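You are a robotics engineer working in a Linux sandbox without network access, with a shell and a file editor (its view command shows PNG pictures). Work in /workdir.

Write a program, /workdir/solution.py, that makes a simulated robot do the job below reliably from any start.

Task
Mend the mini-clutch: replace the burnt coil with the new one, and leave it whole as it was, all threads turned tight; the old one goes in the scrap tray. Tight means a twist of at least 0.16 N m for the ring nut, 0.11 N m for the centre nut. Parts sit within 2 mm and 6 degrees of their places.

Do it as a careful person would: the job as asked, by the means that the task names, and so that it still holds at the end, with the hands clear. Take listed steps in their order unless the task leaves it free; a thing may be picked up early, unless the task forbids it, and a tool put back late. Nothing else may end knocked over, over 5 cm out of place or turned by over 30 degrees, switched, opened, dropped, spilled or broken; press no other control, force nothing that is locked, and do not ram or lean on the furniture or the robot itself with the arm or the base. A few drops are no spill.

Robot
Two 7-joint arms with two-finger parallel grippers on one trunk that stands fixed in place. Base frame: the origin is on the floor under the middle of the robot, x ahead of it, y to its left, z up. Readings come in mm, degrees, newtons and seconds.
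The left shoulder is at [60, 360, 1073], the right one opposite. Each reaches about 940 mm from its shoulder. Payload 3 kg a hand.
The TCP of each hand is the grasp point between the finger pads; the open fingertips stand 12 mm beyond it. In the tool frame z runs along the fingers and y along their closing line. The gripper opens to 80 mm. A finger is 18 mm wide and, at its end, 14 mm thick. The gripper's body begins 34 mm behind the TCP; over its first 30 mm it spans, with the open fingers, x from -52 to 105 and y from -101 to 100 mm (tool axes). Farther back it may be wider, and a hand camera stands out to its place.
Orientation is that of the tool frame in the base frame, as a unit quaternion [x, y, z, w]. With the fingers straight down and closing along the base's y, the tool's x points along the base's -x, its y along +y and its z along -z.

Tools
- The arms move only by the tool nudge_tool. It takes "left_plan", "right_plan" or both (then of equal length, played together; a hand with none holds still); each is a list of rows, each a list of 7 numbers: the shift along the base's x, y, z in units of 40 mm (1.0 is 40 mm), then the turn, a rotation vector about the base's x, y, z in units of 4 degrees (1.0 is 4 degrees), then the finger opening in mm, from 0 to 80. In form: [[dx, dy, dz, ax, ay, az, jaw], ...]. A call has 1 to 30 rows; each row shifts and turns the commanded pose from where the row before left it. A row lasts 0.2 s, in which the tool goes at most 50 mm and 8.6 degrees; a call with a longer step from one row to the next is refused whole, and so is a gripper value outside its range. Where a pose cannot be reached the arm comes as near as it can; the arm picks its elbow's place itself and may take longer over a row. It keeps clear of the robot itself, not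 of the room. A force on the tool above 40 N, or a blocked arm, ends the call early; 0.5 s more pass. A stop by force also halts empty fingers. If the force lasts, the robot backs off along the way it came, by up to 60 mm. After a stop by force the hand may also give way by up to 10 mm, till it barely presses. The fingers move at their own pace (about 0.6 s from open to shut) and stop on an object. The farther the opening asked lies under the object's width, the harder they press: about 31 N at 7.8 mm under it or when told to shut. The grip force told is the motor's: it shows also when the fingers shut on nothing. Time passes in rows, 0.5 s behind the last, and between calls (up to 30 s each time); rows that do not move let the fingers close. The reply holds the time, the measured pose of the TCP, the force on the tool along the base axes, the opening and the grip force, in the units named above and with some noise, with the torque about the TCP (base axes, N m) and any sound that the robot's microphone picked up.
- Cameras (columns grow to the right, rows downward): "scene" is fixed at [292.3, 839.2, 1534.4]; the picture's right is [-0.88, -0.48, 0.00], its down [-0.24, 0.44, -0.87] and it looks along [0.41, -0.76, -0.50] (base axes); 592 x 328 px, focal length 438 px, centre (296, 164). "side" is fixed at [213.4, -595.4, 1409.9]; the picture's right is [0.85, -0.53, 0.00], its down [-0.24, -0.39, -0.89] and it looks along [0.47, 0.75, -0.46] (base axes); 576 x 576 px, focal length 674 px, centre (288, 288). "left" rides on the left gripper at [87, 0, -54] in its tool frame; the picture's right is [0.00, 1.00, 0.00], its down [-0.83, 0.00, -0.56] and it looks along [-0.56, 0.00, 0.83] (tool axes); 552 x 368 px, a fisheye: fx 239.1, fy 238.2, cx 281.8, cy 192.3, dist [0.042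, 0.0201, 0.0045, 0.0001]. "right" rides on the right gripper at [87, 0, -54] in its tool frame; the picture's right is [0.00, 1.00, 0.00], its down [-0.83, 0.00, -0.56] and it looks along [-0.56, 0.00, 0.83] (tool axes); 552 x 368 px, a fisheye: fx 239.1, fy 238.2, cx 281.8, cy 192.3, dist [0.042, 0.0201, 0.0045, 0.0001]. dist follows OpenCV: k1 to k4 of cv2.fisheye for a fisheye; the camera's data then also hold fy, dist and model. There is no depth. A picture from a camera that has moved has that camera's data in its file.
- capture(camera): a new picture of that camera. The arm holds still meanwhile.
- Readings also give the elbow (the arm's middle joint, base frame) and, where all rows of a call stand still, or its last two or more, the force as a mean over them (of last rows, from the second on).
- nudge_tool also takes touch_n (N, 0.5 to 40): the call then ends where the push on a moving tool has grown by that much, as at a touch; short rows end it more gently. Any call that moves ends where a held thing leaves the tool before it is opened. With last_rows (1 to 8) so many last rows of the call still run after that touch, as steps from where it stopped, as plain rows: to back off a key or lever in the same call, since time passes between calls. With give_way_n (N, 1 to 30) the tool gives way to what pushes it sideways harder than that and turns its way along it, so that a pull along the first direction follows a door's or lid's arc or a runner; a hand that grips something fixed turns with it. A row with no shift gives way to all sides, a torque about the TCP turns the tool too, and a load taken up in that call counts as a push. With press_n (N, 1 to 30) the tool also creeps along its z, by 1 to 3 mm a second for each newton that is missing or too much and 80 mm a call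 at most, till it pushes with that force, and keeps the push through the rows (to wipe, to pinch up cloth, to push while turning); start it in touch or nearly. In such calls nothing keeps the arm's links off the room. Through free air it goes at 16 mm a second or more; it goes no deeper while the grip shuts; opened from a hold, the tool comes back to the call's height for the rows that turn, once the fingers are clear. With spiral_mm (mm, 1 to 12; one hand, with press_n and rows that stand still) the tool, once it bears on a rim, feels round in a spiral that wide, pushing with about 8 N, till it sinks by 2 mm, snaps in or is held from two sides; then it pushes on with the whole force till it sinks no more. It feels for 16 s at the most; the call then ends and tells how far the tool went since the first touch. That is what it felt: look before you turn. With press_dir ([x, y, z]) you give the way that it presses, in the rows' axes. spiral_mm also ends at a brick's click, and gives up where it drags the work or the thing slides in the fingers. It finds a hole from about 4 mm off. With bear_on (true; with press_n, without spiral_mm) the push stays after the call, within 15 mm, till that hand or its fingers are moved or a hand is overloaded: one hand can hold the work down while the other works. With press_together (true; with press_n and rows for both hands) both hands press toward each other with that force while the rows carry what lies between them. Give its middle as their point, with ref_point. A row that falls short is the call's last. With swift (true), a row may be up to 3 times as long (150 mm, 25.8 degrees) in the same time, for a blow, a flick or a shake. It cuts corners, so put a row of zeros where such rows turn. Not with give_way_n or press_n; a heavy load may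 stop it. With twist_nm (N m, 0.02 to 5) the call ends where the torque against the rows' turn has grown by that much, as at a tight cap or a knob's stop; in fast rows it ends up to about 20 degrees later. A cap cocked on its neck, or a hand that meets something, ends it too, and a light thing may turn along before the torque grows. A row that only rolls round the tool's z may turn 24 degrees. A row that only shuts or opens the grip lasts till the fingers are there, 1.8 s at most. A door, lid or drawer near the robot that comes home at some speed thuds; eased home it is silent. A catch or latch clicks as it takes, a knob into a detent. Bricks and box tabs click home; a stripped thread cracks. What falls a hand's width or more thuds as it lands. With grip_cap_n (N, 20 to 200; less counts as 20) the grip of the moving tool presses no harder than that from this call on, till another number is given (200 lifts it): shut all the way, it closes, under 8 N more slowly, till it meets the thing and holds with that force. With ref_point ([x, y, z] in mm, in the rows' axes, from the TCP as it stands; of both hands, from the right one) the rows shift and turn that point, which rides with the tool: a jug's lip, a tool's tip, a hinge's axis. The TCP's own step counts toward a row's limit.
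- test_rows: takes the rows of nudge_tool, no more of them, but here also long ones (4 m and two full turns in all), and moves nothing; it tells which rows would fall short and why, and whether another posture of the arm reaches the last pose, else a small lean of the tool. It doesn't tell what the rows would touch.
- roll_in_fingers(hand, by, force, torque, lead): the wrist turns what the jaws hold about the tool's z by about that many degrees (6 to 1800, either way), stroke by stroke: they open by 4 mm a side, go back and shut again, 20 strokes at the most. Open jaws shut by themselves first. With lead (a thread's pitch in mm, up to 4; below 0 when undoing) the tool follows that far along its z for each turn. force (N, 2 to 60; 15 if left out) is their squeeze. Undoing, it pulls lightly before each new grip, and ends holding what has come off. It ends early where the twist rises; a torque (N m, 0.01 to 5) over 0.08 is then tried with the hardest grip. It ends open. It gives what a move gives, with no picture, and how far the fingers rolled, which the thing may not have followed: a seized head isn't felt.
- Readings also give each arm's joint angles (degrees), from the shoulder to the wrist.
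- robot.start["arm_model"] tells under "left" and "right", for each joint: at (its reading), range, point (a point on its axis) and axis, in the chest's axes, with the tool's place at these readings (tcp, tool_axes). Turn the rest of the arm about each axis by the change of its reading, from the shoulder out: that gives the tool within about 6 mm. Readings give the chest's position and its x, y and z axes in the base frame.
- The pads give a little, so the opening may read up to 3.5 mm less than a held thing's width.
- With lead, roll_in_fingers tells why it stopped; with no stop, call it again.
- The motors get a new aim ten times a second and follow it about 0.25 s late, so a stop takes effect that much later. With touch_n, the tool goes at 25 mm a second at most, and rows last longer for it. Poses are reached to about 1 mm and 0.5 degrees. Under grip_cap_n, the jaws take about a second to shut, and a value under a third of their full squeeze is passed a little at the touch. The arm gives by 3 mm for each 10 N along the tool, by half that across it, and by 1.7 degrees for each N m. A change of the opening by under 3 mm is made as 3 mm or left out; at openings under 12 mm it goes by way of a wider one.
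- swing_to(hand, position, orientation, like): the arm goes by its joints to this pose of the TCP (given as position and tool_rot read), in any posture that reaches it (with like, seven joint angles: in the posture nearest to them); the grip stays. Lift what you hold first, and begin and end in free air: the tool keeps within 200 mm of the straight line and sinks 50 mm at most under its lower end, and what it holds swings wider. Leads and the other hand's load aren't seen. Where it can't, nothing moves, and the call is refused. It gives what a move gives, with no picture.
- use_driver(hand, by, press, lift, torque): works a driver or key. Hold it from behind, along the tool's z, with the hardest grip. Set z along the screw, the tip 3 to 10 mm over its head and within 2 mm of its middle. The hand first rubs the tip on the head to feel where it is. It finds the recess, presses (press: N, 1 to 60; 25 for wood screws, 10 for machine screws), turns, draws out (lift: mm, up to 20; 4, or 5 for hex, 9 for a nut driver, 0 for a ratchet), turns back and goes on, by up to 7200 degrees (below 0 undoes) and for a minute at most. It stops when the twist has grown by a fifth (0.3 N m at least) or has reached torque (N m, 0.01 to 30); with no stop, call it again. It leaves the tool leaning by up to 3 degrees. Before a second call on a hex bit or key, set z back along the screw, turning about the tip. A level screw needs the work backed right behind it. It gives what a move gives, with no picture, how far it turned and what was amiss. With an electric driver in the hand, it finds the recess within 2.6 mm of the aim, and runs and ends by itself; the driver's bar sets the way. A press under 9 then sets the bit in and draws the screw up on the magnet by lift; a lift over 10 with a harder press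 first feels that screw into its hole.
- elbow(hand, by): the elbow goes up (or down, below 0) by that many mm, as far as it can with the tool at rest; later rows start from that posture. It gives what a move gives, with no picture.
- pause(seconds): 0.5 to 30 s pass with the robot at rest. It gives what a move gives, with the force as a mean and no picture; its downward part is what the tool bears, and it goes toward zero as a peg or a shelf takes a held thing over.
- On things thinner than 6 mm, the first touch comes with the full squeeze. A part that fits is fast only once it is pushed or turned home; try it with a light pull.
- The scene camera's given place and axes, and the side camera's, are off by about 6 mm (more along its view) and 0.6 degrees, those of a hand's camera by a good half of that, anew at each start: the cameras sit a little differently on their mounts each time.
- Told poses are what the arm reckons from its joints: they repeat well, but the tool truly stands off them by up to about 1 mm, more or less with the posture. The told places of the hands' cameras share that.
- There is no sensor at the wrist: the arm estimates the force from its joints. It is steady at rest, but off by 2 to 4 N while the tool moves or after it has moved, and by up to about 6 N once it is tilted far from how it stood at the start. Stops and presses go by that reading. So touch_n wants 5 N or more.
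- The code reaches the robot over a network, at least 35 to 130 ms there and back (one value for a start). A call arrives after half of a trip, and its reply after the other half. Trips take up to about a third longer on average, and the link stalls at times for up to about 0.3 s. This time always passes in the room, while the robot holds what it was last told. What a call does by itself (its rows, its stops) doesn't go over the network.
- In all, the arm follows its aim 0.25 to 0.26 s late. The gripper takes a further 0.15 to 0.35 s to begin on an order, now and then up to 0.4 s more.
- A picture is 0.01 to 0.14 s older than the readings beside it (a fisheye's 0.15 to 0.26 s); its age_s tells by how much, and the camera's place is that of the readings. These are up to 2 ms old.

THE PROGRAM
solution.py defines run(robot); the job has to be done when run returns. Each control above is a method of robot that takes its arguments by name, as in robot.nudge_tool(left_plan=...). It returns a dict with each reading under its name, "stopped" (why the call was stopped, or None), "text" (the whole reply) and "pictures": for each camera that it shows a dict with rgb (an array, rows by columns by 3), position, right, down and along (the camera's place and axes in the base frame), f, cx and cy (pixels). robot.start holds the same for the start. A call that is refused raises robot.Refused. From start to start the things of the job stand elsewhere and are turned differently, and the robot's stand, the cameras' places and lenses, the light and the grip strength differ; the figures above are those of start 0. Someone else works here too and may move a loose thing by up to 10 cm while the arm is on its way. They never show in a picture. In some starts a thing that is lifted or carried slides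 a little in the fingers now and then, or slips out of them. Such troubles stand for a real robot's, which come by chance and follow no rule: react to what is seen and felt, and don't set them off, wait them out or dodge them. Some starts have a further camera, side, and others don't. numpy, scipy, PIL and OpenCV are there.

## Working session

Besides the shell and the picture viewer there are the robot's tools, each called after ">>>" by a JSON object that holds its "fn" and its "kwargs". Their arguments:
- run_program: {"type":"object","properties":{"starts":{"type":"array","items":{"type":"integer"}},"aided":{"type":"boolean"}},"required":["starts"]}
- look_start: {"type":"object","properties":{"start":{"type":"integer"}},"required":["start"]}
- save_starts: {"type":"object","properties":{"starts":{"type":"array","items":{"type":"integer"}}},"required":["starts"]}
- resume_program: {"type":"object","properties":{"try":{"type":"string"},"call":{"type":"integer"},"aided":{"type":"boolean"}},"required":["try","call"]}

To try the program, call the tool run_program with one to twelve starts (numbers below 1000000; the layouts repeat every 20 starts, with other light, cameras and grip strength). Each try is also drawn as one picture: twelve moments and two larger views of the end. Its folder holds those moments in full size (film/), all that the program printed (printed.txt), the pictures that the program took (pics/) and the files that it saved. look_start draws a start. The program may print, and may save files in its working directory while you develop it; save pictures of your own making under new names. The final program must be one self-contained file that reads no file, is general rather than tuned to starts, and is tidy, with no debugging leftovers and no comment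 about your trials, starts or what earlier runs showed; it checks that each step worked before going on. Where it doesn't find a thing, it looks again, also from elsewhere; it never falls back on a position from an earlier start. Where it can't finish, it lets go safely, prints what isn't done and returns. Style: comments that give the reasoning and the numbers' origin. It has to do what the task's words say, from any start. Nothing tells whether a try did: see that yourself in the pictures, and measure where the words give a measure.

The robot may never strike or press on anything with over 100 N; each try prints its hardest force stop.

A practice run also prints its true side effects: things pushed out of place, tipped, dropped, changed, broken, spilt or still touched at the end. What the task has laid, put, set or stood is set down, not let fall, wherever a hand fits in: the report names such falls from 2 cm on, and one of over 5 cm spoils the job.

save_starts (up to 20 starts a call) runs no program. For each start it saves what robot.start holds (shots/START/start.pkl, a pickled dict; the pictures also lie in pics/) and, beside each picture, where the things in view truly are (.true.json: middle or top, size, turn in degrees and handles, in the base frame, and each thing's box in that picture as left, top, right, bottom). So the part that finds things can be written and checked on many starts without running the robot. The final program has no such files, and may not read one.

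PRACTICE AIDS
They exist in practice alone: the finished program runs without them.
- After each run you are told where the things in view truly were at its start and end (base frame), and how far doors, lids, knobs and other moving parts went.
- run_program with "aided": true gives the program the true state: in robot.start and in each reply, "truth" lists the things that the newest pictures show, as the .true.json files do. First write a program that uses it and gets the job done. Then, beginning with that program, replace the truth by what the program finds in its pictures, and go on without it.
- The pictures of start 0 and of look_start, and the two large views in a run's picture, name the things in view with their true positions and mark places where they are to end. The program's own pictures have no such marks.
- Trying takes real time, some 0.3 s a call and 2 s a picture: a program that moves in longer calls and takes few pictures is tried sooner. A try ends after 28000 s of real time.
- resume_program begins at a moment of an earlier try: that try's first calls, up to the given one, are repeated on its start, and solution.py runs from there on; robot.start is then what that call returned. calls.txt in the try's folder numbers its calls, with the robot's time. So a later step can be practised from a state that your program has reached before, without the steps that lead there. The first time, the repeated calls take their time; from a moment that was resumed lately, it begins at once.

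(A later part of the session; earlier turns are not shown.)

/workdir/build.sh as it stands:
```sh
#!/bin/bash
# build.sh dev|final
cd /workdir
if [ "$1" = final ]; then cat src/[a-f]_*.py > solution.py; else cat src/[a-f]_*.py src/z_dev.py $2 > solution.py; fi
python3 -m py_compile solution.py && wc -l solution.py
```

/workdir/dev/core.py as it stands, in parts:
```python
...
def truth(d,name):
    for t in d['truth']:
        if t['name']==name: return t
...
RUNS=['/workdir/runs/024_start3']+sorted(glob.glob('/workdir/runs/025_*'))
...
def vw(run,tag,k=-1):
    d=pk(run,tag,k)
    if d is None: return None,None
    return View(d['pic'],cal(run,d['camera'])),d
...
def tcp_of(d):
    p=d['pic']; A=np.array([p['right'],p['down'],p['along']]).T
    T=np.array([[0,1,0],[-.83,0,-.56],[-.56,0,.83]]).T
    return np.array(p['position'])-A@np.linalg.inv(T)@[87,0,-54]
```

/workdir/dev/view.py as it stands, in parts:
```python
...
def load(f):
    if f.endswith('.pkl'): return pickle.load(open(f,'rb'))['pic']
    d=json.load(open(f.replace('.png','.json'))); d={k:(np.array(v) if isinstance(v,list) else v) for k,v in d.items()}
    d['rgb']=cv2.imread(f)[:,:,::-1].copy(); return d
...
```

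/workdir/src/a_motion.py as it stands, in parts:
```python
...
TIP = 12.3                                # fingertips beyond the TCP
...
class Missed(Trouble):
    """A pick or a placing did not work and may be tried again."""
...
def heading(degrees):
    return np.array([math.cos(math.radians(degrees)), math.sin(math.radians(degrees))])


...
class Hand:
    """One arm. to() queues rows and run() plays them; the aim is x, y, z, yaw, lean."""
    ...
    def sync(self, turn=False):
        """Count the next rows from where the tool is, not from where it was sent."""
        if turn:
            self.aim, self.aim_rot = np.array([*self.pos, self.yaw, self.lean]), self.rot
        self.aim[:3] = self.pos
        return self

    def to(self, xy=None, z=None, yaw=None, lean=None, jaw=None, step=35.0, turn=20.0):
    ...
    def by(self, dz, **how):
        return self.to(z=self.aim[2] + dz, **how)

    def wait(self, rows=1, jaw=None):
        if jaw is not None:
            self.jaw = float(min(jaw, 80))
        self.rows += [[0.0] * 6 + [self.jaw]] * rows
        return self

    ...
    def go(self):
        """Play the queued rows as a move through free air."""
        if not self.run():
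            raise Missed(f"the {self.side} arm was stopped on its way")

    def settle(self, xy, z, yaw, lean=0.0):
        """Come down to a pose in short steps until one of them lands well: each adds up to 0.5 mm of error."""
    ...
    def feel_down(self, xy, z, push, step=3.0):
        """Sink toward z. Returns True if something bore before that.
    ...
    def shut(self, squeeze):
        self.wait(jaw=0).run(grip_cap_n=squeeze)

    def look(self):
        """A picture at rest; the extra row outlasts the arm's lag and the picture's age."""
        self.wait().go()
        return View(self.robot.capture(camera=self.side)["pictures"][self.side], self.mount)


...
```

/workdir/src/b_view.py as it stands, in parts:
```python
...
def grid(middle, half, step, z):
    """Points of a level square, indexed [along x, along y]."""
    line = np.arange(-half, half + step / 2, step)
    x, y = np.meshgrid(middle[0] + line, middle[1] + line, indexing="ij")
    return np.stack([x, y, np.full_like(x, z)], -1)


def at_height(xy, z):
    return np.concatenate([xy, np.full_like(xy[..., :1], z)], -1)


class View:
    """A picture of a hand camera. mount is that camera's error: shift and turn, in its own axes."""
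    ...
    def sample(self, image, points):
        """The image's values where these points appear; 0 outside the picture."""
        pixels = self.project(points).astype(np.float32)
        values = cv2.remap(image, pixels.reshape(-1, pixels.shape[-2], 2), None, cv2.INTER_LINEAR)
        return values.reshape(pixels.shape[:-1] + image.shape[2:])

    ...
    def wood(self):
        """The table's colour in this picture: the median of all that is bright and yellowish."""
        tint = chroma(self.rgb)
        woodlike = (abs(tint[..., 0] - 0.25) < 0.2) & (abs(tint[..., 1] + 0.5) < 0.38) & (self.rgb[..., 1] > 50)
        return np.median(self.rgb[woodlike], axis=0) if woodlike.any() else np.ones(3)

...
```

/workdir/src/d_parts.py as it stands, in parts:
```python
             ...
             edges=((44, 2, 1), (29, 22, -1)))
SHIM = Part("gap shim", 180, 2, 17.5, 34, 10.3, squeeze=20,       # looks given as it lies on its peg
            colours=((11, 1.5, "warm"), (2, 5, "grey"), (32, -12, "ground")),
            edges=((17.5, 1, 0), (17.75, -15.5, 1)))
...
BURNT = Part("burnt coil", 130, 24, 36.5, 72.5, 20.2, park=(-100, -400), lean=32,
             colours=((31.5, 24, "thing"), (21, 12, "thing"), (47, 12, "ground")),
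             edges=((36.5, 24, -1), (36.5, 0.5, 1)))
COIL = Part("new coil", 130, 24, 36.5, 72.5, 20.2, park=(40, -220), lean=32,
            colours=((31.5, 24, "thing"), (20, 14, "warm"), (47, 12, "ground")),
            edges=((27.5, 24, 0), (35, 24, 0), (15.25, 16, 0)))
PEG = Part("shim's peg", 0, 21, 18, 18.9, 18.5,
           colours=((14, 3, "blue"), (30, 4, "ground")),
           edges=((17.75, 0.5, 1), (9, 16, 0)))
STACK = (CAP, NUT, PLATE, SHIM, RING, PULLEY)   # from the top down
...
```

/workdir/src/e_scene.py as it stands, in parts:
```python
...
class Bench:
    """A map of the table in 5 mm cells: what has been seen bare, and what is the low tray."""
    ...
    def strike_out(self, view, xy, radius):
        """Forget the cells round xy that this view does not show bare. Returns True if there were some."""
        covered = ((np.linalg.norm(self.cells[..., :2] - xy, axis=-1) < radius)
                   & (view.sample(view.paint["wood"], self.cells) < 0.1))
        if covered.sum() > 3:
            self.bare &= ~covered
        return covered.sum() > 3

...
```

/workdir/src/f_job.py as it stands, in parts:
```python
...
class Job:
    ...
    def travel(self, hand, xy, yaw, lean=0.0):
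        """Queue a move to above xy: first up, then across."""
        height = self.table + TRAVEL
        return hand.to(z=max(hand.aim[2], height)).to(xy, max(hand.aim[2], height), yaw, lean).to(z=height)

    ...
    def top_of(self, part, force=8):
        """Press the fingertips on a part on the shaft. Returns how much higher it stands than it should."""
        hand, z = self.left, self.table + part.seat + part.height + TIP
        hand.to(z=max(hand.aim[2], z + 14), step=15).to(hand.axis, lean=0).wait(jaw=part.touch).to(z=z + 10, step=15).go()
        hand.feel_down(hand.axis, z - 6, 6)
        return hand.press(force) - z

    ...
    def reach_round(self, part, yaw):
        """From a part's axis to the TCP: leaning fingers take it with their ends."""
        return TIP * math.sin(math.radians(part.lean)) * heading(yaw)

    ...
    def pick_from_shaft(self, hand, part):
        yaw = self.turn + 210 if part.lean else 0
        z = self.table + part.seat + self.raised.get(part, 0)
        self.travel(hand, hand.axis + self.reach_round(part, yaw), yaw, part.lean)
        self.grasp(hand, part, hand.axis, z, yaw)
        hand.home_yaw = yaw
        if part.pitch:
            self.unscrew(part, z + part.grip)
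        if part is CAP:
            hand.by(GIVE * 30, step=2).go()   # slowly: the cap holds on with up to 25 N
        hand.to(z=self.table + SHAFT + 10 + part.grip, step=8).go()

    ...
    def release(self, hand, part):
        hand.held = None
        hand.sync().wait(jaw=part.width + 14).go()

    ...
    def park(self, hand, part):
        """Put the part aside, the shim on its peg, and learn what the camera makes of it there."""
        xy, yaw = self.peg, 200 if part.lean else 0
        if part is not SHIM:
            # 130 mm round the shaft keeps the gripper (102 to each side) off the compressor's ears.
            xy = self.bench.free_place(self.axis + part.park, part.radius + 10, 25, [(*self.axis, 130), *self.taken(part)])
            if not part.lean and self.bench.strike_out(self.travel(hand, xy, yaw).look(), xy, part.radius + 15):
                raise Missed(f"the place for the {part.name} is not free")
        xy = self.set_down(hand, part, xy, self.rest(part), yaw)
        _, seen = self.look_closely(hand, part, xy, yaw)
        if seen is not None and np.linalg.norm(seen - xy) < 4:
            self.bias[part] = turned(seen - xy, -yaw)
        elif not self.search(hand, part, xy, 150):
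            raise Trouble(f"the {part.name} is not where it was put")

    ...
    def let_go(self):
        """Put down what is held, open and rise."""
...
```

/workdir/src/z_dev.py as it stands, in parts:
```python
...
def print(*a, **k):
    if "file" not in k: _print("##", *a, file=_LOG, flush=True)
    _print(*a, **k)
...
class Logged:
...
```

View /workdir/pics/shimtilt.png

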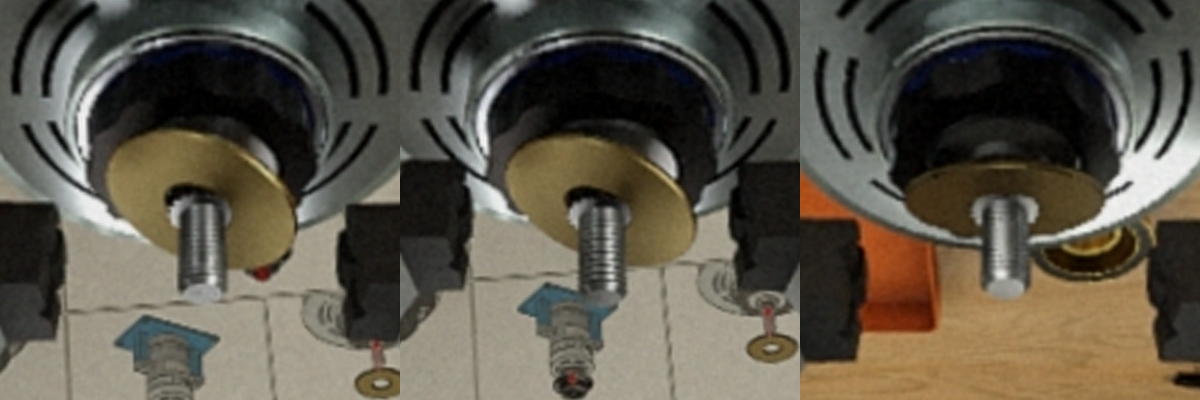

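```bash
cd /workdir && cat > dev/x1.py <<'E'

def run(robot):
    r = Logged(robot); h = Hand(r, "left"); h.jaw = 0
    def show(tag):
        t = r.r.capture(camera="left").get("truth", []) + r.r.capture(camera="scene").get("truth", [])
        print(tag, h.pos, h.reply["left_force"], [(t["name"], t["centre"], t.get("tilt")) for t in t if "shim" in t["name"] or "plate" in t["name"]])
    show("a")
    for k in range(7):
        h.by(52 / 7, step=8).go(); show("b")
E
./build.sh dev dev/x1.py; sed -n 120,128p runs/027_start39/calls.txt
```

```text
1128 solution.py
120 242.7 s nudge_tool
121 243.7 s nudge_tool
122 244.7 s nudge_tool
123 246.7 s nudge_tool
124 249.4 s nudge_tool
125 252.2 s nudge_tool
126 255.4 s nudge_tool
127 255.5 s capture
128 258.8 s nudge_tool
```

>>> {"fn": "resume_program", "kwargs": {"try": "runs/027_start39", "call": 124, "aided": true}}

```text
start 39: the program ran to its end; ended at 258 s after 23 calls; force stops 0; side effects: cl plate is still touched; picture: runs/029_start39/film.png
truly, at the start (base frame, mm): new coil middle [759.0, -140.0, 852.0], turned -83.0 degrees; six-rib pulley middle [720.0, 90.0, 992.0], turned -90.0 degrees; clutch plate middle [720.0, 90.0, 1013.0], turned -90.0 degrees; dust cap middle [720.0, 90.0, 1036.0], turned -90.0 degrees; burnt coil middle [705.0, 90.0, 982.0], turned -90.0 degrees; scrap top [615.0, -140.0, 844.0], turned -90.0 degrees
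truly, at the end (base frame, mm): new coil middle [759.0, -140.0, 852.0], turned -83.0 degrees; six-rib pulley middle [720.0, 90.0, 992.0], turned -90.0 degrees; gap shim middle [720.0, 90.0, 1021.0], turned -90.0 degrees; clutch plate middle [720.0, 90.0, 1066.0], turned -90.0 degrees; ring nut middle [720.0, 90.0, 1013.0], turned -90.0 degrees; centre nut middle [614.0, 293.0, 845.0], turned 60.0 degrees; dust cap middle [554.0, 248.0, 849.0], turned -91.0 degrees; burnt coil middle [705.0, 90.0, 982.0], turned -90.0 degrees; scrap top [615.0, -140.0, 844.0], turned -90.0 degrees; leaflet middle [976.0, 32.0, 973.0], turned -81.0 degrees; scrap tray middle [615.0, -140.0, 855.0], turned -90.0 degrees
truly, parts that move: spare ring pliers grip turns from 0 (shut) to 9 (open) degrees: -0 at the start, -0 to -0 on the way, -0 at the end
a [ 720.    89.4 1024.1] [0.9, -0.2, -0.4] [('clutch plate', [720.0, 90.0, 1014.0], 0), ('clutch plate', [720.0, 90.0, 1014.0], 0)]
b [ 720.2   89.6 1031.9] [0.0, 0.6, -4.5] [('clutch plate', [720.0, 90.0, 1022.0], 0), ('clutch plate', [720.0, 90.0, 1022.0], 0)]
b [ 720.4   89.6 1038. ] [0.5, 0.5, -2.2] [('clutch plate', [720.0, 90.0, 1028.0], 0), ('clutch plate', [720.0, 90.0, 1028.0], 0)]
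b [ 720.4   89.7 1045.5] [1.1, -0.5, -4.0] [('clutch plate', [720.0, 90.0, 1036.0], 0), ('clutch plate', [720.0, 90.0, 1036.0], 0)]
b [ 720.6   89.7 1053.6] [0.6, 0.2, -5.0] [('clutch plate', [720.0, 90.0, 1044.0], 0), ('clutch plate', [720.0, 90.0, 1044.0], 0)]
b [ 720.6   89.6 1060.8] [0.5, -0.5, -3.6] [('clutch plate', [720.0, 90.0, 1051.0], 0), ('clutch plate', [720.0, 90.0, 1051.0], 0)]
b [ 720.9   89.5 1068.3] [0.8, 1.3, -4.3] [('clutch plate', [720.0, 90.0, 1058.0], 0), ('clutch plate', [720.0, 90.0, 1058.0], 0)]
b [ 720.6   90.1 1075.9] [0.9, 0.8, -4.6] [('clutch plate', [720.0, 90.0, 1066.0], 0), ('gap shim', [720.0, 90.0, 1021.0], 0), ('clutch plate', [720.0, 90.0, 1066.0], 0)]
```

```bash
cd /workdir && for s in 21 24 27 33 35 39; do grep -B2 -E "pick_from_shaft<_carry2 clutchplate" runs/027_start$s/log.txt | cut -c1-230 | grep -v '>>'; done; grep -E "^[0-9]+ t=" runs/029_start39/log.txt | cut -c1-200
```

```text
127 t=244.2 shut<clasp clutchplate l n=2 d=[-0.3 -0.7 -0.1] jaw=0 {'grip_cap_n': 200} p=[719.6, 89.6, 1024.6] ypr=[ 0.1  0.1 -0.1] F=[0.9, -0.2, 0.0] T=0.09 w=57.9 g=35.2  
128 t=246.1 pick_from_shaft<_carry2 clutchplate l n=7 d=[ 0.  0. 52.] jaw=0  p=[719.5, 90.0, 1076.3] ypr=[ 0.1  0.1 -0.1] F=[-0.7, 0.2, -3.7] T=0.05 w=57.9 g=34.7  
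134 t=265.4 shut<clasp clutchplate l n=2 d=[0.1 0.7 1. ] jaw=0 {'grip_cap_n': 200} p=[719.5, 90.4, 1024.9] ypr=[0.  0.3 0.1] F=[1.9, -2.3, -0.8] T=0.26 w=57.8 g=37.8  
135 t=268.2 pick_from_shaft<_carry2 clutchplate l n=7 d=[ 0.  0. 52.] jaw=0  p=[720.1, 90.2, 1077.0] ypr=[0.  0.3 0.1] F=[2.0, -1.6, -3.7] T=0.15 w=57.8 g=37.9  
129 t=251.0 shut<clasp clutchplate l n=2 d=[0.7 0.2 0.7] jaw=0 {'grip_cap_n': 200} p=[721.0, 141.3, 1024.6] ypr=[ 0.  -0.1 -0.5] F=[-1.8, 0.3, -0.8] T=0.01 w=57.7 g=28.7  
130 t=253.0 pick_from_shaft<_carry2 clutchplate l n=7 d=[ 0.  0. 52.] jaw=0  p=[721.3, 141.3, 1076.9] ypr=[-0.1 -0.1 -0.5] F=[-2.1, 1.1, -5.1] T=0.01 w=57.7 g=29.1  
129 t=251.2 shut<clasp clutchplate l n=2 d=[-0.2 -0.3  0. ] jaw=0 {'grip_cap_n': 200} p=[720.2, 90.3, 1024.4] ypr=[-0.  -0.2  0.2] F=[0.6, 0.4, 1.4] T=0.21 w=57.8 g=32.3  
130 t=253.2 pick_from_shaft<_carry2 clutchplate l n=7 d=[ 0.  0. 52.] jaw=0  p=[720.5, 89.9, 1075.9] ypr=[-0.  -0.2  0.2] F=[2.0, 0.8, -3.5] T=0.22 w=57.8 g=32.3  
119 t=239.3 shut<clasp clutchplate l n=2 d=[-0.3 -0.3  0.6] jaw=0 {'grip_cap_n': 200} p=[720.0, 40.2, 1025.4] ypr=[0.  0.2 0.2] F=[-0.2, 1.4, 0.7] T=0.08 w=57.7 g=37.5  
120 t=241.3 pick_from_shaft<_carry2 clutchplate l n=7 d=[ 0.  0. 52.] jaw=0  p=[720.3, 40.0, 1076.6] ypr=[0.1 0.2 0.2] F=[-0.1, 1.0, -3.4] T=-0.03 w=57.7 g=37.1  
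124 t=249.4 shut<clasp clutchplate l n=2 d=[ 0.3 -0.6  0.3] jaw=0 {'grip_cap_n': 200} p=[720.3, 89.6, 1024.3] ypr=[ 0.2 -0.2 -0.2] F=[0.9, -0.2, -0.4] T=-0.15 w=57.9 g=39.0  
125 t=252.2 pick_from_shaft<_carry2 clutchplate l n=7 d=[ 0.  0. 52.] jaw=0  p=[720.3, 89.3, 1075.6] ypr=[ 0.3 -0.1 -0.2] F=[1.0, -1.0, -3.4] T=-0.02 w=57.9 g=38.4  
1 t=250.6   l n=2 d=[0.  0.  7.4] jaw=0  p=[720.2, 89.6, 1031.9] ypr=[ 0.3 -0.1 -0.2] F=[0.0, 0.6, -4.5] T=-0.05 w=57.9 g=38.6  
2 t=252.5   l n=1 d=[0.  0.  7.4] jaw=0  p=[720.4, 89.6, 1038.0] ypr=[ 0.3 -0.1 -0.2] F=[0.5, 0.5, -2.2] T=-0.08 w=57.9 g=39.0  
3 t=253.6   l n=1 d=[0.  0.  7.4] jaw=0  p=[720.4, 89.7, 1045.5] ypr=[ 0.3 -0.1 -0.2] F=[1.1, -0.5, -4.0] T=-0.04 w=57.9 g=39.2  
4 t=254.6   l n=1 d=[0.  0.  7.4] jaw=0  p=[720.6, 89.7, 1053.6] ypr=[ 0.3 -0.2 -0.2] F=[0.6, 0.2, -5.0] T=-0.07 w=57.9 g=38.8  
5 t=255.7   l n=1 d=[0.  0.  7.4] jaw=0  p=[720.6, 89.6, 1060.8] ypr=[ 0.3 -0.1 -0.2] F=[0.5, -0.5, -3.6] T=-0.16 w=57.9 g=39.0  
6 t=256.8   l n=1 d=[0.  0.  7.4] jaw=0  p=[720.9, 89.5, 1068.3] ypr=[ 0.3 -0.2 -0.2] F=[0.8, 1.3, -4.3] T=-0.09 w=57.9 g=38.9  
7 t=257.8   l n=1 d=[0.  0.  7.4] jaw=0  p=[720.6, 90.1, 1075.9] ypr=[ 0.3 -0.1 -0.2] F=[0.9, 0.8, -4.6] T=0.03 w=57.9 g=38.5  
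```

```bash
cd /workdir && cat > dev/x1.py <<'E'

def run(robot):
    r = Logged(robot); h = Hand(r, "left"); h.jaw = 0
    def show(tag):
        t = r.r.capture(camera="left").get("truth", []) + r.r.capture(camera="scene").get("truth", [])
        print(tag, h.reply["time"], h.pos, h.reply["left_force"], h.reply["text"][-200:].replace("\n", "|") if "sound" in h.reply["text"] else "", [(t["name"], t["centre"], t.get("tilt")) for t in t if "shim" in t["name"] or "plate" in t["name"]])
    h.by(52, step=8).go(); show("b"); show("c")
    h.by(20).go(); show("d")
E
./build.sh dev dev/x1.py
```

```text
1127 solution.py
```

>>> {"fn": "resume_program", "kwargs": {"try": "runs/027_start39", "call": 124, "aided": true}}

```text
start 39: the program ran to its end; ended at 254 s after 8 calls; force stops 0; side effects: cl plate is still touched; picture: runs/030_start39/film.png
truly, at the start (base frame, mm): new coil middle [759.0, -140.0, 852.0], turned -83.0 degrees; six-rib pulley middle [720.0, 90.0, 992.0], turned -90.0 degrees; clutch plate middle [720.0, 90.0, 1013.0], turned -90.0 degrees; dust cap middle [720.0, 90.0, 1036.0], turned -90.0 degrees; burnt coil middle [705.0, 90.0, 982.0], turned -90.0 degrees; scrap top [615.0, -140.0, 844.0], turned -90.0 degrees
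truly, at the end (base frame, mm): new coil middle [759.0, -140.0, 852.0], turned -83.0 degrees; six-rib pulley middle [720.0, 90.0, 992.0], turned -90.0 degrees; gap shim middle [720.0, 90.0, 1021.0], turned -90.0 degrees; clutch plate middle [720.0, 90.0, 1086.0], turned -90.0 degrees; ring nut middle [720.0, 90.0, 1013.0], turned -90.0 degrees; centre nut middle [614.0, 293.0, 845.0], turned 60.0 degrees; dust cap middle [554.0, 248.0, 849.0], turned -91.0 degrees; burnt coil middle [705.0, 90.0, 982.0], turned -90.0 degrees; scrap top [615.0, -140.0, 844.0], turned -90.0 degrees; leaflet middle [976.0, 32.0, 973.0], turned -81.0 degrees; scrap tray middle [615.0, -140.0, 855.0], turned -90.0 degrees
b 252.3 [ 720.3   89.5 1076. ] [0.1, -0.9, -3.1]  [('clutch plate', [720.0, 90.0, 1066.0], 0), ('gap shim', [720.0, 90.0, 1021.0], 0), ('clutch plate', [720.0, 90.0, 1066.0], 0)]
c 252.3 [ 720.3   89.5 1076. ] [0.1, -0.9, -3.1]  [('gap shim', [720.0, 90.0, 1021.0], 0), ('clutch plate', [720.0, 90.0, 1066.0], 0), ('gap shim', [720.0, 90.0, 1021.0], 0), ('clutch plate', [720.0, 90.0, 1066.0], 0)]
d 253.7 [ 720.9   89.6 1094.6] [1.7, 0.1, -3.2]  [('gap shim', [720.0, 90.0, 1021.0], 0), ('clutch plate', [720.0, 90.0, 1085.0], 0), ('gap shim', [720.0, 90.0, 1021.0], 0), ('clutch plate', [720.0, 90.0, 1086.0], 0)]
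```

```bash
cd /workdir && cat > dev/x1.py <<'E'

def run(robot):
    r = Logged(robot); h = Hand(r, "left"); h.jaw = 0
    print(robot.start["text"])
    def show(tag):
        t = r.r.capture(camera="left").get("truth", []) + r.r.capture(camera="scene").get("truth", [])
        print(tag, h.reply["time"], h.pos, h.reply["left_force"], [(t["name"], t["centre"], t.get("tilt")) for t in t if "shim" in t["name"] or "plate" in t["name"]])
    show("b"); h.wait(2).go(); show("c")
    h.by(20).go(); show("d")
E
./build.sh dev dev/x1.py
```

```text
1128 solution.py
```

>>> {"fn": "resume_program", "kwargs": {"try": "runs/027_start39", "call": 125, "aided": true}}

```text
start 39: the program ran to its end; ended at 255 s after 8 calls; force stops 0; side effects: cl plate is still touched; picture: runs/031_start39/film.png
truly, at the start (base frame, mm): new coil middle [759.0, -140.0, 852.0], turned -83.0 degrees; six-rib pulley middle [720.0, 90.0, 992.0], turned -90.0 degrees; clutch plate middle [720.0, 90.0, 1013.0], turned -90.0 degrees; dust cap middle [720.0, 90.0, 1036.0], turned -90.0 degrees; burnt coil middle [705.0, 90.0, 982.0], turned -90.0 degrees; scrap top [615.0, -140.0, 844.0], turned -90.0 degrees
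truly, at the end (base frame, mm): new coil middle [759.0, -140.0, 852.0], turned -83.0 degrees; six-rib pulley middle [720.0, 90.0, 992.0], turned -90.0 degrees; gap shim middle [720.0, 90.0, 1024.0], turned -88.0 degrees; clutch plate middle [720.0, 90.0, 1085.0], turned -90.0 degrees; ring nut middle [720.0, 90.0, 1013.0], turned -90.0 degrees; centre nut middle [614.0, 293.0, 845.0], turned 60.0 degrees; dust cap middle [554.0, 248.0, 849.0], turned -91.0 degrees; burnt coil middle [705.0, 90.0, 982.0], turned -90.0 degrees; scrap top [615.0, -140.0, 844.0], turned -90.0 degrees; leaflet middle [976.0, 32.0, 973.0], turned -81.0 degrees; scrap tray middle [615.0, -140.0, 855.0], turned -90.0 degrees
time: 252.2
left_position: [720.2, 89.4, 1075.6]
left_tool_rot: [-0.003, 1.0, -0.002, 0.001]
left_force: [1.0, -1.0, -3.4]
left_wrist_torque: [-0.04, 0.1, -0.02]
left_grip_width: 57.9
left_grasp_force: 39.0
left_joint angles: [23.5, 30.8, -1.8, 74.3, 1.1, 74.8, 22.0]
left_elbow: [274.0, 269.9, 1302.0]
right_position: [563.0, -266.9, 1132.3]
right_tool_rot: [1.0, -0.001, -0.001, -0.002]
right_force: [-0.6, -2.1, 1.5]
right_wrist_torque: [0.04, 0.02, 0.12]
right_grip_width: 80.1
right_grasp_force: 0.1
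right_joint angles: [-12.4, -9.1, 21.6, 119.1, 3.7, 69.5, -172.3]
right_elbow: [92.0, -336.2, 1397.0]
left joints allow a turn about the tool's z of: [240.0, -100.0]
chest position: [0.1, -0.1, 1072.8]
chest axes: [[1.0, 0.0, -0.0001], [0.0, 1.0, 0.0], [0.0001, 0.0, 1.0]]
b 252.2 [ 720.2   89.4 1075.6] [1.0, -1.0, -3.4] [('clutch plate', [720.0, 90.0, 1066.0], 0), ('gap shim', [720.0, 90.0, 1024.0], 20), ('clutch plate', [720.0, 90.0, 1066.0], 0)]
c 253.4 [ 720.3   89.4 1075.5] [1.2, -1.0, -3.4] [('gap shim', [720.0, 90.0, 1024.0], 20), ('clutch plate', [720.0, 90.0, 1066.0], 0), ('gap shim', [720.0, 90.0, 1024.0], 20), ('clutch plate', [720.0, 90.0, 1066.0], 0)]
d 254.7 [ 720.8   89.6 1095. ] [0.8, 0.8, -3.6] [('gap shim', [720.0, 90.0, 1024.0], 20), ('clutch plate', [720.0, 90.0, 1085.0], 0), ('gap shim', [720.0, 90.0, 1024.0], 20), ('clutch plate', [720.0, 90.0, 1085.0], 0)]
```

```bash
cd /workdir && cat > dev/resume_tpl.py <<'E'

def restore(robot, path):
    r = Logged(robot); job = Job(r); st = _pickle.load(open(path, "rb"))
    parts = {p.name: p for p in (*STACK, BURNT, COIL, PEG)}
    for k, v in st.items():
        if k in ("lying", "facing", "raised", "bias"): setattr(job, k, {parts[n]: x for n, x in v.items()})
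        elif k == "bench":
            job.bench = Bench(np.zeros(2), 0); job.bench.__dict__.update(v)
        elif k == "hands":
            for h, (m, a, j) in zip((job.left, job.right), v): h.mount, h.axis, h.jaw = m, a, j
        else: setattr(job, k, v)
    return job
def play(job, first, last=None):
    steps = job.steps(); names = [n for n, _ in steps]
    for name, step in steps[names.index(first):names.index(last) + 1 if last else None]:
        try: step()
        except (Trouble, job.robot.Refused) as t:
            print("Stopped:", name, t); job.let_go(); return
    print("done")
def truths(job, *names, cams=("left", "scene")):
    out = {}
    for c in cams:
        for t in job.robot.r.capture(camera=c).get("truth", []):
            if any(n in t["name"] for n in names): out[t["name"]] = (t["centre"], t.get("yaw"), t.get("tilt"))
    print("TRUTH", out)
E
cat > /tmp/t.py <<'E'
exec(open('/workdir/dev/core.py').read())
def shim_dip(view, xy, z):
    out = np.array([heading(angle) for angle in range(0, 360, 6)])
    def fit(tilt, toward):
        drop = (out @ heading(toward))[:, None] * np.array([*heading(toward) * (math.cos(math.radians(tilt)) - 1), -math.sin(math.radians(tilt))])
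        spokes = at_height(out, 0) + drop
        best=0
        places = grid(xy, 1.5, 0.5, z + 1.5 + 0.15 * tilt).reshape(-1,1,3)
        change = view.sample(view.rgb, places + 18.1 * spokes) - view.sample(view.rgb, places + 16.9 * spokes)
        return np.sqrt(np.linalg.norm(change, axis=-1) / view.wood[1]).mean(-1).max()
    r=[(round(float(fit(t,a)),2),t,a) for t in (0,10,20,30,40) for a in range(0,360 if t else 1,10)]
    return r[0], sorted(r)[::-1][:5]
for f in sorted(glob.glob('runs/028_start39/c0*.pkl'))[1:]:
    d=pickle.load(open(f,'rb')); v=View(d['pic'],np.array([-2.38,-1.27,-5.65,-0.17,0.04,-0.24]))
    print(shim_dip(v,np.array([719.9,90.1]),1020.3))
for run in RUNS:
    for tag in ('on_gapshim','in_gapshim'):
        v,d=vw(run,tag)
        if v is None: continue
        t=truth(d,'gap shim'); print(run[-7:],tag,tcp_of(d),shim_dip(v,np.array(t['centre'][:2]),1020.3))
E
python3 /tmp/t.py
```

```text
((0.49, 0, 0), [(0.68, 20, 260), (0.67, 20, 270), (0.62, 20, 250), (0.58, 10, 280), (0.57, 30, 220)])
((0.51, 0, 0), [(0.66, 20, 260), (0.62, 20, 270), (0.57, 20, 250), (0.56, 10, 280), (0.55, 10, 270)])
((0.51, 0, 0), [(0.66, 20, 270), (0.64, 20, 260), (0.59, 10, 280), (0.58, 20, 250), (0.58, 10, 290)])
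_start3 on_gapshim [ 718.99   89.29 1080.53] ((0.77, 0, 0), [(0.77, 10, 130), (0.77, 10, 120), (0.77, 0, 0), (0.76, 10, 210), (0.76, 10, 140)])
_start3 in_gapshim [ 719.63   89.29 1080.99] ((0.83, 0, 0), [(0.86, 20, 190), (0.86, 20, 180), (0.86, 20, 160), (0.85, 20, 200), (0.85, 20, 170)])
_start0 on_gapshim [ 719.59  140.43 1080.48] ((0.8, 0, 0), [(0.8, 0, 0), (0.78, 10, 130), (0.77, 10, 140), (0.77, 10, 120), (0.77, 10, 110)])
_start0 in_gapshim [ 720.55  140.6  1080.87] ((0.84, 0, 0), [(0.84, 0, 0), (0.79, 10, 230), (0.79, 10, 220), (0.79, 10, 210), (0.78, 10, 240)])
start11 on_gapshim [ 720.41   39.02 1081.03] ((0.76, 0, 0), [(0.76, 20, 180), (0.76, 20, 170), (0.76, 0, 0), (0.74, 30, 200), (0.74, 30, 190)])
start11 in_gapshim [ 720.64   38.83 1082.19] ((0.81, 0, 0), [(0.81, 0, 0), (0.73, 10, 220), (0.73, 10, 210), (0.72, 10, 230), (0.72, 10, 180)])
start12 on_gapshim [ 720.95   89.95 1080.93] ((0.76, 0, 0), [(0.76, 0, 0), (0.7, 20, 200), (0.7, 20, 180), (0.69, 20, 190), (0.68, 20, 210)])
start12 in_gapshim [ 721.89   90.05 1081.37] ((0.74, 0, 0), [(0.74, 0, 0), (0.7, 20, 160), (0.69, 20, 180), (0.69, 20, 140), (0.68, 20, 170)])
start17 on_gapshim [ 719.96   88.96 1081.43] ((0.7, 0, 0), [(0.7, 0, 0), (0.64, 10, 210), (0.64, 10, 200), (0.64, 10, 140), (0.64, 10, 130)])
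start17 in_gapshim [ 719.65   88.53 1081.61] ((0.75, 0, 0), [(0.75, 0, 0), (0.71, 20, 190), (0.71, 20, 180), (0.7, 30, 160), (0.7, 20, 200)])
start18 on_gapshim [ 719.4   190.35 1080.58] ((0.74, 0, 0), [(0.74, 0, 0), (0.72, 10, 140), (0.71, 10, 150), (0.71, 10, 130), (0.71, 10, 120)])
start18 in_gapshim [ 720.16  189.43 1080.6 ] ((0.7, 0, 0), [(0.7, 0, 0), (0.69, 10, 190), (0.69, 10, 150), (0.68, 10, 220), (0.68, 10, 180)])
_start6 on_gapshim [ 719.35   88.31 1080.74] ((0.76, 0, 0), [(0.76, 0, 0), (0.7, 30, 190), (0.7, 30, 170), (0.69, 30, 180), (0.69, 20, 180)])
_start6 in_gapshim [ 720.04   88.77 1080.61] ((0.87, 0, 0), [(0.87, 0, 0), (0.77, 20, 200), (0.77, 10, 220), (0.77, 10, 210), (0.76, 20, 210)])
```

```bash
cd /workdir && cat > dev/x1.py <<'E'

def run(robot):
    job = restore(robot, "/workdir/runs/027_start39/state_137_wrapped_gapshim.pk"); h = job.left
    z = job.table + 182 + TIP
    for yaw in (YAW,):
        job.travel(h, h.axis, yaw).wait(jaw=14).settle(h.axis, z + 12, yaw)
        h.feel_down(h.axis, z - 3, 5, step=2); print(h.pos[2] - z); truths(job, "shim", cams=("left",))
        for k in range(2):
            for a in range(0, 361, 45): h.to(h.axis + 1.5 * heading(a))
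            h.to(h.axis).run(press_n=4); print(h.pos[2] - z); truths(job, "shim", cams=("left",))
        h.sync().by(20, step=4).go(); truths(job, "shim", cams=("left",))
YAW = 0
E
cat dev/resume_tpl.py dev/x1.py > /tmp/x.py; ./build.sh dev /tmp/x.py; ls -la /workdir/runs/027_start39/state*
```

```text
1156 solution.py
-rw-r--r-- 1 agent agent 1519065 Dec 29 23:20 /workdir/runs/027_start39/state_060_wrapped_dustcap.pk
-rw-r--r-- 1 agent agent 1519177 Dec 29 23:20 /workdir/runs/027_start39/state_075_wrapped_centrenut.pk
-rw-r--r-- 1 agent agent 1519303 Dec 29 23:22 /workdir/runs/027_start39/state_117_wrapped_clutchplate.pk
-rw-r--r-- 1 agent agent 1519416 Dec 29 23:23 /workdir/runs/027_start39/state_137_wrapped_gapshim.pk
```

>>> {"fn": "resume_program", "kwargs": {"try": "runs/027_start39", "call": 136, "aided": true}}

```text
start 39: the program ran to its end; ended at 289 s after 13 calls; force stops 0; side effects: none; picture: runs/032_start39/film.png
truly, at the start (base frame, mm): new coil middle [759.0, -140.0, 852.0], turned -83.0 degrees; six-rib pulley middle [720.0, 90.0, 992.0], turned -90.0 degrees; clutch plate middle [720.0, 90.0, 1013.0], turned -90.0 degrees; dust cap middle [720.0, 90.0, 1036.0], turned -90.0 degrees; burnt coil middle [705.0, 90.0, 982.0], turned -90.0 degrees; scrap top [615.0, -140.0, 844.0], turned -90.0 degrees
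truly, at the end (base frame, mm): new coil middle [759.0, -140.0, 852.0], turned -83.0 degrees; six-rib pulley middle [720.0, 90.0, 992.0], turned -90.0 degrees; gap shim middle [720.0, 90.0, 1021.0], turned -88.0 degrees; clutch plate middle [584.0, 388.0, 853.0], turned -90.0 degrees; ring nut middle [720.0, 90.0, 1013.0], turned -90.0 degrees; centre nut middle [614.0, 293.0, 845.0], turned 60.0 degrees; dust cap middle [554.0, 248.0, 849.0], turned -91.0 degrees; burnt coil middle [705.0, 90.0, 982.0], turned -90.0 degrees; scrap top [615.0, -140.0, 844.0], turned -90.0 degrees; leaflet middle [976.0, 32.0, 973.0], turned -81.0 degrees; scrap tray middle [615.0, -140.0, 855.0], turned -90.0 degrees
-0.5
TRUTH {'gap shim': ([720.0, 90.0, 1021.0], -87.0, 0)}
-0.2999999999999545
TRUTH {'gap shim': ([720.0, 90.0, 1021.0], -88.0, 0)}
-0.2999999999999545
TRUTH {'gap shim': ([720.0, 90.0, 1021.0], -88.0, 0)}
TRUTH {'gap shim': ([720.0, 90.0, 1021.0], -88.0, 0)}
```

```bash
cd /workdir && sed -i 's/^YAW = 0/YAW = -95/' dev/x1.py && cat dev/resume_tpl.py dev/x1.py > /tmp/x.py; ./build.sh dev /tmp/x.py
```

```text
1156 solution.py
```

>>> {"fn": "resume_program", "kwargs": {"try": "runs/027_start39", "call": 136, "aided": true}}

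```text
start 39: the program ran to its end; ended at 290 s after 13 calls; force stops 0; side effects: none; picture: runs/033_start39/film.png
truly, at the start (base frame, mm): new coil middle [759.0, -140.0, 852.0], turned -83.0 degrees; six-rib pulley middle [720.0, 90.0, 992.0], turned -90.0 degrees; clutch plate middle [720.0, 90.0, 1013.0], turned -90.0 degrees; dust cap middle [720.0, 90.0, 1036.0], turned -90.0 degrees; burnt coil middle [705.0, 90.0, 982.0], turned -90.0 degrees; scrap top [615.0, -140.0, 844.0], turned -90.0 degrees
truly, at the end (base frame, mm): new coil middle [759.0, -140.0, 852.0], turned -83.0 degrees; six-rib pulley middle [720.0, 90.0, 992.0], turned -90.0 degrees; gap shim middle [720.0, 90.0, 1021.0], turned -88.0 degrees; clutch plate middle [584.0, 388.0, 853.0], turned -90.0 degrees; ring nut middle [720.0, 90.0, 1013.0], turned -90.0 degrees; centre nut middle [614.0, 293.0, 845.0], turned 60.0 degrees; dust cap middle [554.0, 248.0, 849.0], turned -91.0 degrees; burnt coil middle [705.0, 90.0, 982.0], turned -90.0 degrees; scrap top [615.0, -140.0, 844.0], turned -90.0 degrees; leaflet middle [976.0, 32.0, 973.0], turned -81.0 degrees; scrap tray middle [615.0, -140.0, 855.0], turned -90.0 degrees
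-0.5
TRUTH {'gap shim': ([720.0, 90.0, 1021.0], -87.0, 0)}
-0.5
TRUTH {'gap shim': ([720.0, 90.0, 1021.0], -88.0, 0)}
-0.5
TRUTH {'gap shim': ([720.0, 90.0, 1021.0], -88.0, 0)}
TRUTH {'gap shim': ([720.0, 90.0, 1021.0], -88.0, 0)}
```

```bash
cd /workdir && python3 - <<'E'
s=open('src/d_parts.py').read()
s=s.replace('''34, 10.3, squeeze=20,       # looks''','''34, 10.3, touch=14, squeeze=20,   # looks''')
open('src/d_parts.py','w').write(s)
s=open('src/f_job.py').read()
s=s.replace('''        z = self.table + part.seat + self.raised.get(part, 0)
        self.travel(hand, hand.axis + self.reach_round(part, yaw), yaw, part.lean)
''','''        self.travel(hand, hand.axis + self.reach_round(part, yaw), yaw, part.lean)
        if part is SHIM:   # it can hang askew on the spline's edge, where a grip would flip it: lay it flat first
            self.raised[part] = max(self.top_of(part), 0)
        z = self.table + part.seat + self.raised.get(part, 0)
''')
s=s.replace('''            if not part.lean and self.bench.strike_out(self.travel(hand, xy, yaw).look(), xy, part.radius + 15):
                raise Missed(f"the place for the {part.name} is not free")''','''            # From 42 mm beyond the place, the camera sees all of it past the part in the jaws.
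            if not part.lean and self.bench.strike_out(self.travel(hand, xy + [42, 0], yaw).look(), xy, part.radius + 10):
                raise Missed(f"the place for the {part.name} is not free")''')
open('src/f_job.py','w').write(s)
E
cat > dev/x1.py <<'E'

def run(robot):
    job = restore(robot, "/workdir/runs/027_start39/state_137_wrapped_gapshim.pk"); h = job.left
    job.pick_from_shaft(h, SHIM)
    xy = job.axis + [-30, 205]
    job.travel(h, xy, 0).to(z=job.table + 25).go()
    h.feel_down(xy, job.table + 8, 6); print("table touch", h.pos[2] - job.table)
    job.release(h, SHIM); h.by(15).go(); truths(job, "shim", cams=("left",))
    h.to(z=job.table + 45).look(); h.to(z=job.table + 262).look()
    for up, cap in ((0.8, 20), (0.3, 20), (-1.0, 20)):
        h.settle(xy, job.table + 20, 0)
        h.feel_down(xy, job.table + 8, 6); z = h.pos[2]
        h.sync().to(xy, z + up).shut(cap); print("up", up, z - job.table, h.pos[2] - job.table, h.width, h.reply["left_force"])
        h.by(12, step=4).by(30).go(); print(h.width); truths(job, "shim", cams=("left",))
        h.feel_down(xy, job.table + 8, 6); job.release(h, SHIM); h.by(15).go(); truths(job, "shim", cams=("left",))
E
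cat dev/resume_tpl.py dev/x1.py > /tmp/x.py; ./build.sh dev /tmp/x.py
```

```text
1162 solution.py
```

>>> {"fn": "resume_program", "kwargs": {"try": "runs/027_start39", "call": 136, "aided": true}}

```text
start 39: the program crashed; ended at 355 s after 56 calls; force stops 0; side effects: none; picture: runs/034_start39/film.png
truly, at the start (base frame, mm): new coil middle [759.0, -140.0, 852.0], turned -83.0 degrees; six-rib pulley middle [720.0, 90.0, 992.0], turned -90.0 degrees; clutch plate middle [720.0, 90.0, 1013.0], turned -90.0 degrees; dust cap middle [720.0, 90.0, 1036.0], turned -90.0 degrees; burnt coil middle [705.0, 90.0, 982.0], turned -90.0 degrees; scrap top [615.0, -140.0, 844.0], turned -90.0 degrees
truly, at the end (base frame, mm): new coil middle [759.0, -140.0, 852.0], turned -83.0 degrees; six-rib pulley middle [720.0, 90.0, 992.0], turned -90.0 degrees; gap shim middle [690.0, 295.0, 841.0], turned -79.0 degrees; clutch plate middle [584.0, 388.0, 853.0], turned -90.0 degrees; centre nut middle [614.0, 293.0, 845.0], turned 60.0 degrees; dust cap middle [554.0, 248.0, 849.0], turned -91.0 degrees; burnt coil middle [705.0, 90.0, 982.0], turned -90.0 degrees; scrap top [615.0, -140.0, 844.0], turned -90.0 degrees; scrap tray middle [615.0, -140.0, 855.0], turned -90.0 degrees; leaflet middle [976.0, 32.0, 973.0], turned -81.0 degrees
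table touch 11.900000000000091
TRUTH {'gap shim': ([690.0, 295.0, 841.0], -87.0, 0)}
up 0.8 11.800000000000068 13.200000000000045 0.0 [0.8, 0.6, 3.1]
0.0
TRUTH {'gap shim': ([690.0, 296.0, 841.0], -87.0, 0)}
TRUTH {'gap shim': ([690.0, 296.0, 841.0], -87.0, 0)}
up 0.3 11.700000000000045 11.700000000000045 33.7 [0.5, 0.3, 0.8]
33.7
TRUTH {'gap shim': ([688.0, 295.0, 883.0], -79.0, 0)}
TRUTH {'gap shim': ([689.0, 295.0, 841.0], -79.0, 0)}
up -1.0 12.0 11.800000000000068 33.7 [0.6, 1.0, 3.7]
Traceback (most recent call last):
  File "solution.py", line 1161, in run
    h.by(12, step=4).by(30).go(); print(h.width); truths(job, "shim", cams=("left",))
    ~~~~~~~~~~~~~~~~~~~~~~~~~~^^
  File "solution.py", line 138, in go
    raise Missed(f"the {self.side} arm was stopped on its way")
<run_path>.Missed: the left arm was stopped on its way
```

```bash
cd /workdir && tail -22 runs/034_start39/log.txt | cut -c1-330
```

```text
35 t=330.6 feel_down  l n=4 d=[  0.5   0.1 -11.7] jaw=48 {'touch_n': 6} p=[690.2, 295.2, 852.0] ypr=[0.2 0.  0. ] F=[0.8, 0.4, 1.4] T=0.0 w=47.7 g=0.0 TOUCH 
36 t=331.9 feel_down  l n=2 d=[-0.3 -0.1 -3.7] jaw=48 {'touch_n': 6} p=[690.2, 295.2, 852.0] ypr=[0.2 0.  0. ] F=[0.5, 0.2, 0.9] T=-0.05 w=47.7 g=0.1 TOUCH 
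37 t=333.9 shut  l n=2 d=[-0.3 -0.1  0.3] jaw=0 {'grip_cap_n': 20} p=[690.2, 295.1, 852.0] ypr=[0.2 0.  0. ] F=[0.5, 0.3, 0.8] T=-0.05 w=33.7 g=17.0  
## up 0.3 11.700000000000045 11.700000000000045 33.7 [0.5, 0.3, 0.8]
38 t=335.5   l n=4 d=[ 0.  0. 42.] jaw=0  p=[689.7, 295.1, 894.6] ypr=[ 0.3 -0.1 -0. ] F=[0.8, -0.2, -0.4] T=0.0 w=33.7 g=17.9  
## 33.7
## TRUTH {'gap shim': ([688.0, 295.0, 883.0], -79.0, 0)}
39 t=339.6 feel_down  l n=16 d=[  0.   0. -46.] jaw=0 {'touch_n': 6} p=[690.4, 295.0, 852.1] ypr=[0.3 0.  0. ] F=[0.7, -0.1, 1.2] T=0.03 w=33.7 g=17.7 TOUCH 
40 t=341.1 feel_down  l n=2 d=[-0.5  0.1 -3.8] jaw=0 {'touch_n': 6} p=[690.4, 295.1, 852.0] ypr=[0.3 0.  0. ] F=[0.9, 0.1, 1.0] T=0.02 w=33.7 g=18.3 TOUCH 
41 t=342.3 release gapshim l n=1 d=[0. 0. 0.] jaw=48  p=[690.5, 295.1, 852.1] ypr=[0.3 0.  0. ] F=[0.9, 0.1, 1.1] T=0.03 w=47.5 g=0.0  
42 t=343.1   l n=1 d=[ 0.  0. 15.] jaw=48  p=[689.2, 295.0, 866.9] ypr=[0.2 0.  0. ] F=[0.6, 1.0, 0.2] T=0.0 w=47.5 g=0.0  
## TRUTH {'gap shim': ([689.0, 295.0, 841.0], -79.0, 0)}
43 t=344.3 settle  l n=2 d=[-0.5  0.  -3.7] jaw=48  p=[689.7, 294.8, 863.4] ypr=[-0.2  0.   0. ] F=[-0.2, -0.1, 1.4] T=0.16 w=47.5 g=0.1  
44 t=345.3 settle  l n=2 d=[ 0.2  0.3 -1.6] jaw=48  p=[689.1, 295.1, 861.8] ypr=[-0.2  0.   0. ] F=[0.9, -1.3, 1.2] T=0.01 w=47.5 g=0.0  
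45 t=346.3 settle  l n=2 d=[ 0.8  0.  -1.5] jaw=48  p=[690.4, 295.8, 859.9] ypr=[-0.2  0.   0. ] F=[0.3, 0.2, 2.6] T=-0.1 w=47.5 g=0.1  
46 t=347.4 settle  l n=2 d=[-0.5 -0.7  0.9] jaw=48  p=[689.9, 294.3, 861.0] ypr=[-0.3  0.   0. ] F=[1.5, 0.3, -0.5] T=-0.12 w=47.5 g=0.1  
47 t=348.4 settle  l n=2 d=[ 0.   0.8 -0.7] jaw=48  p=[689.4, 294.9, 861.1] ypr=[-0.2  0.   0. ] F=[0.8, -0.3, 0.9] T=-0.07 w=47.5 g=0.1  
48 t=350.2 feel_down  l n=5 d=[  0.5   0.2 -12.8] jaw=48 {'touch_n': 6} p=[690.3, 295.7, 852.3] ypr=[-0.2  0.   0. ] F=[-0.3, 0.5, 1.6] T=0.03 w=47.5 g=0.1 TOUCH 
49 t=351.4 feel_down  l n=2 d=[-0.4 -0.6 -4. ] jaw=48 {'touch_n': 6} p=[690.4, 295.6, 852.3] ypr=[-0.2  0.   0. ] F=[0.1, 0.9, 1.0] T=0.01 w=47.5 g=0.0 TOUCH 
50 t=353.2 shut  l n=2 d=[-0.5 -0.5 -1. ] jaw=0 {'grip_cap_n': 20} p=[689.6, 294.9, 852.1] ypr=[-0.3  0.   0. ] F=[0.6, 1.0, 3.7] T=-0.04 w=33.7 g=17.8  
## up -1.0 12.0 11.800000000000068 33.7 [0.6, 1.0, 3.7]
51 t=354.9   l n=4 d=[ 0.  0. 42.] jaw=0  p=[689.3, 295.2, 893.0] ypr=[-0.3 -0.1  0. ] F=[0.3, 0.0, 0.5] T=-0.16 w=24.2 g=0.1 stopped in row 4 (left hand): the held thing left the tool; the commanded pose is now the measured one 
```

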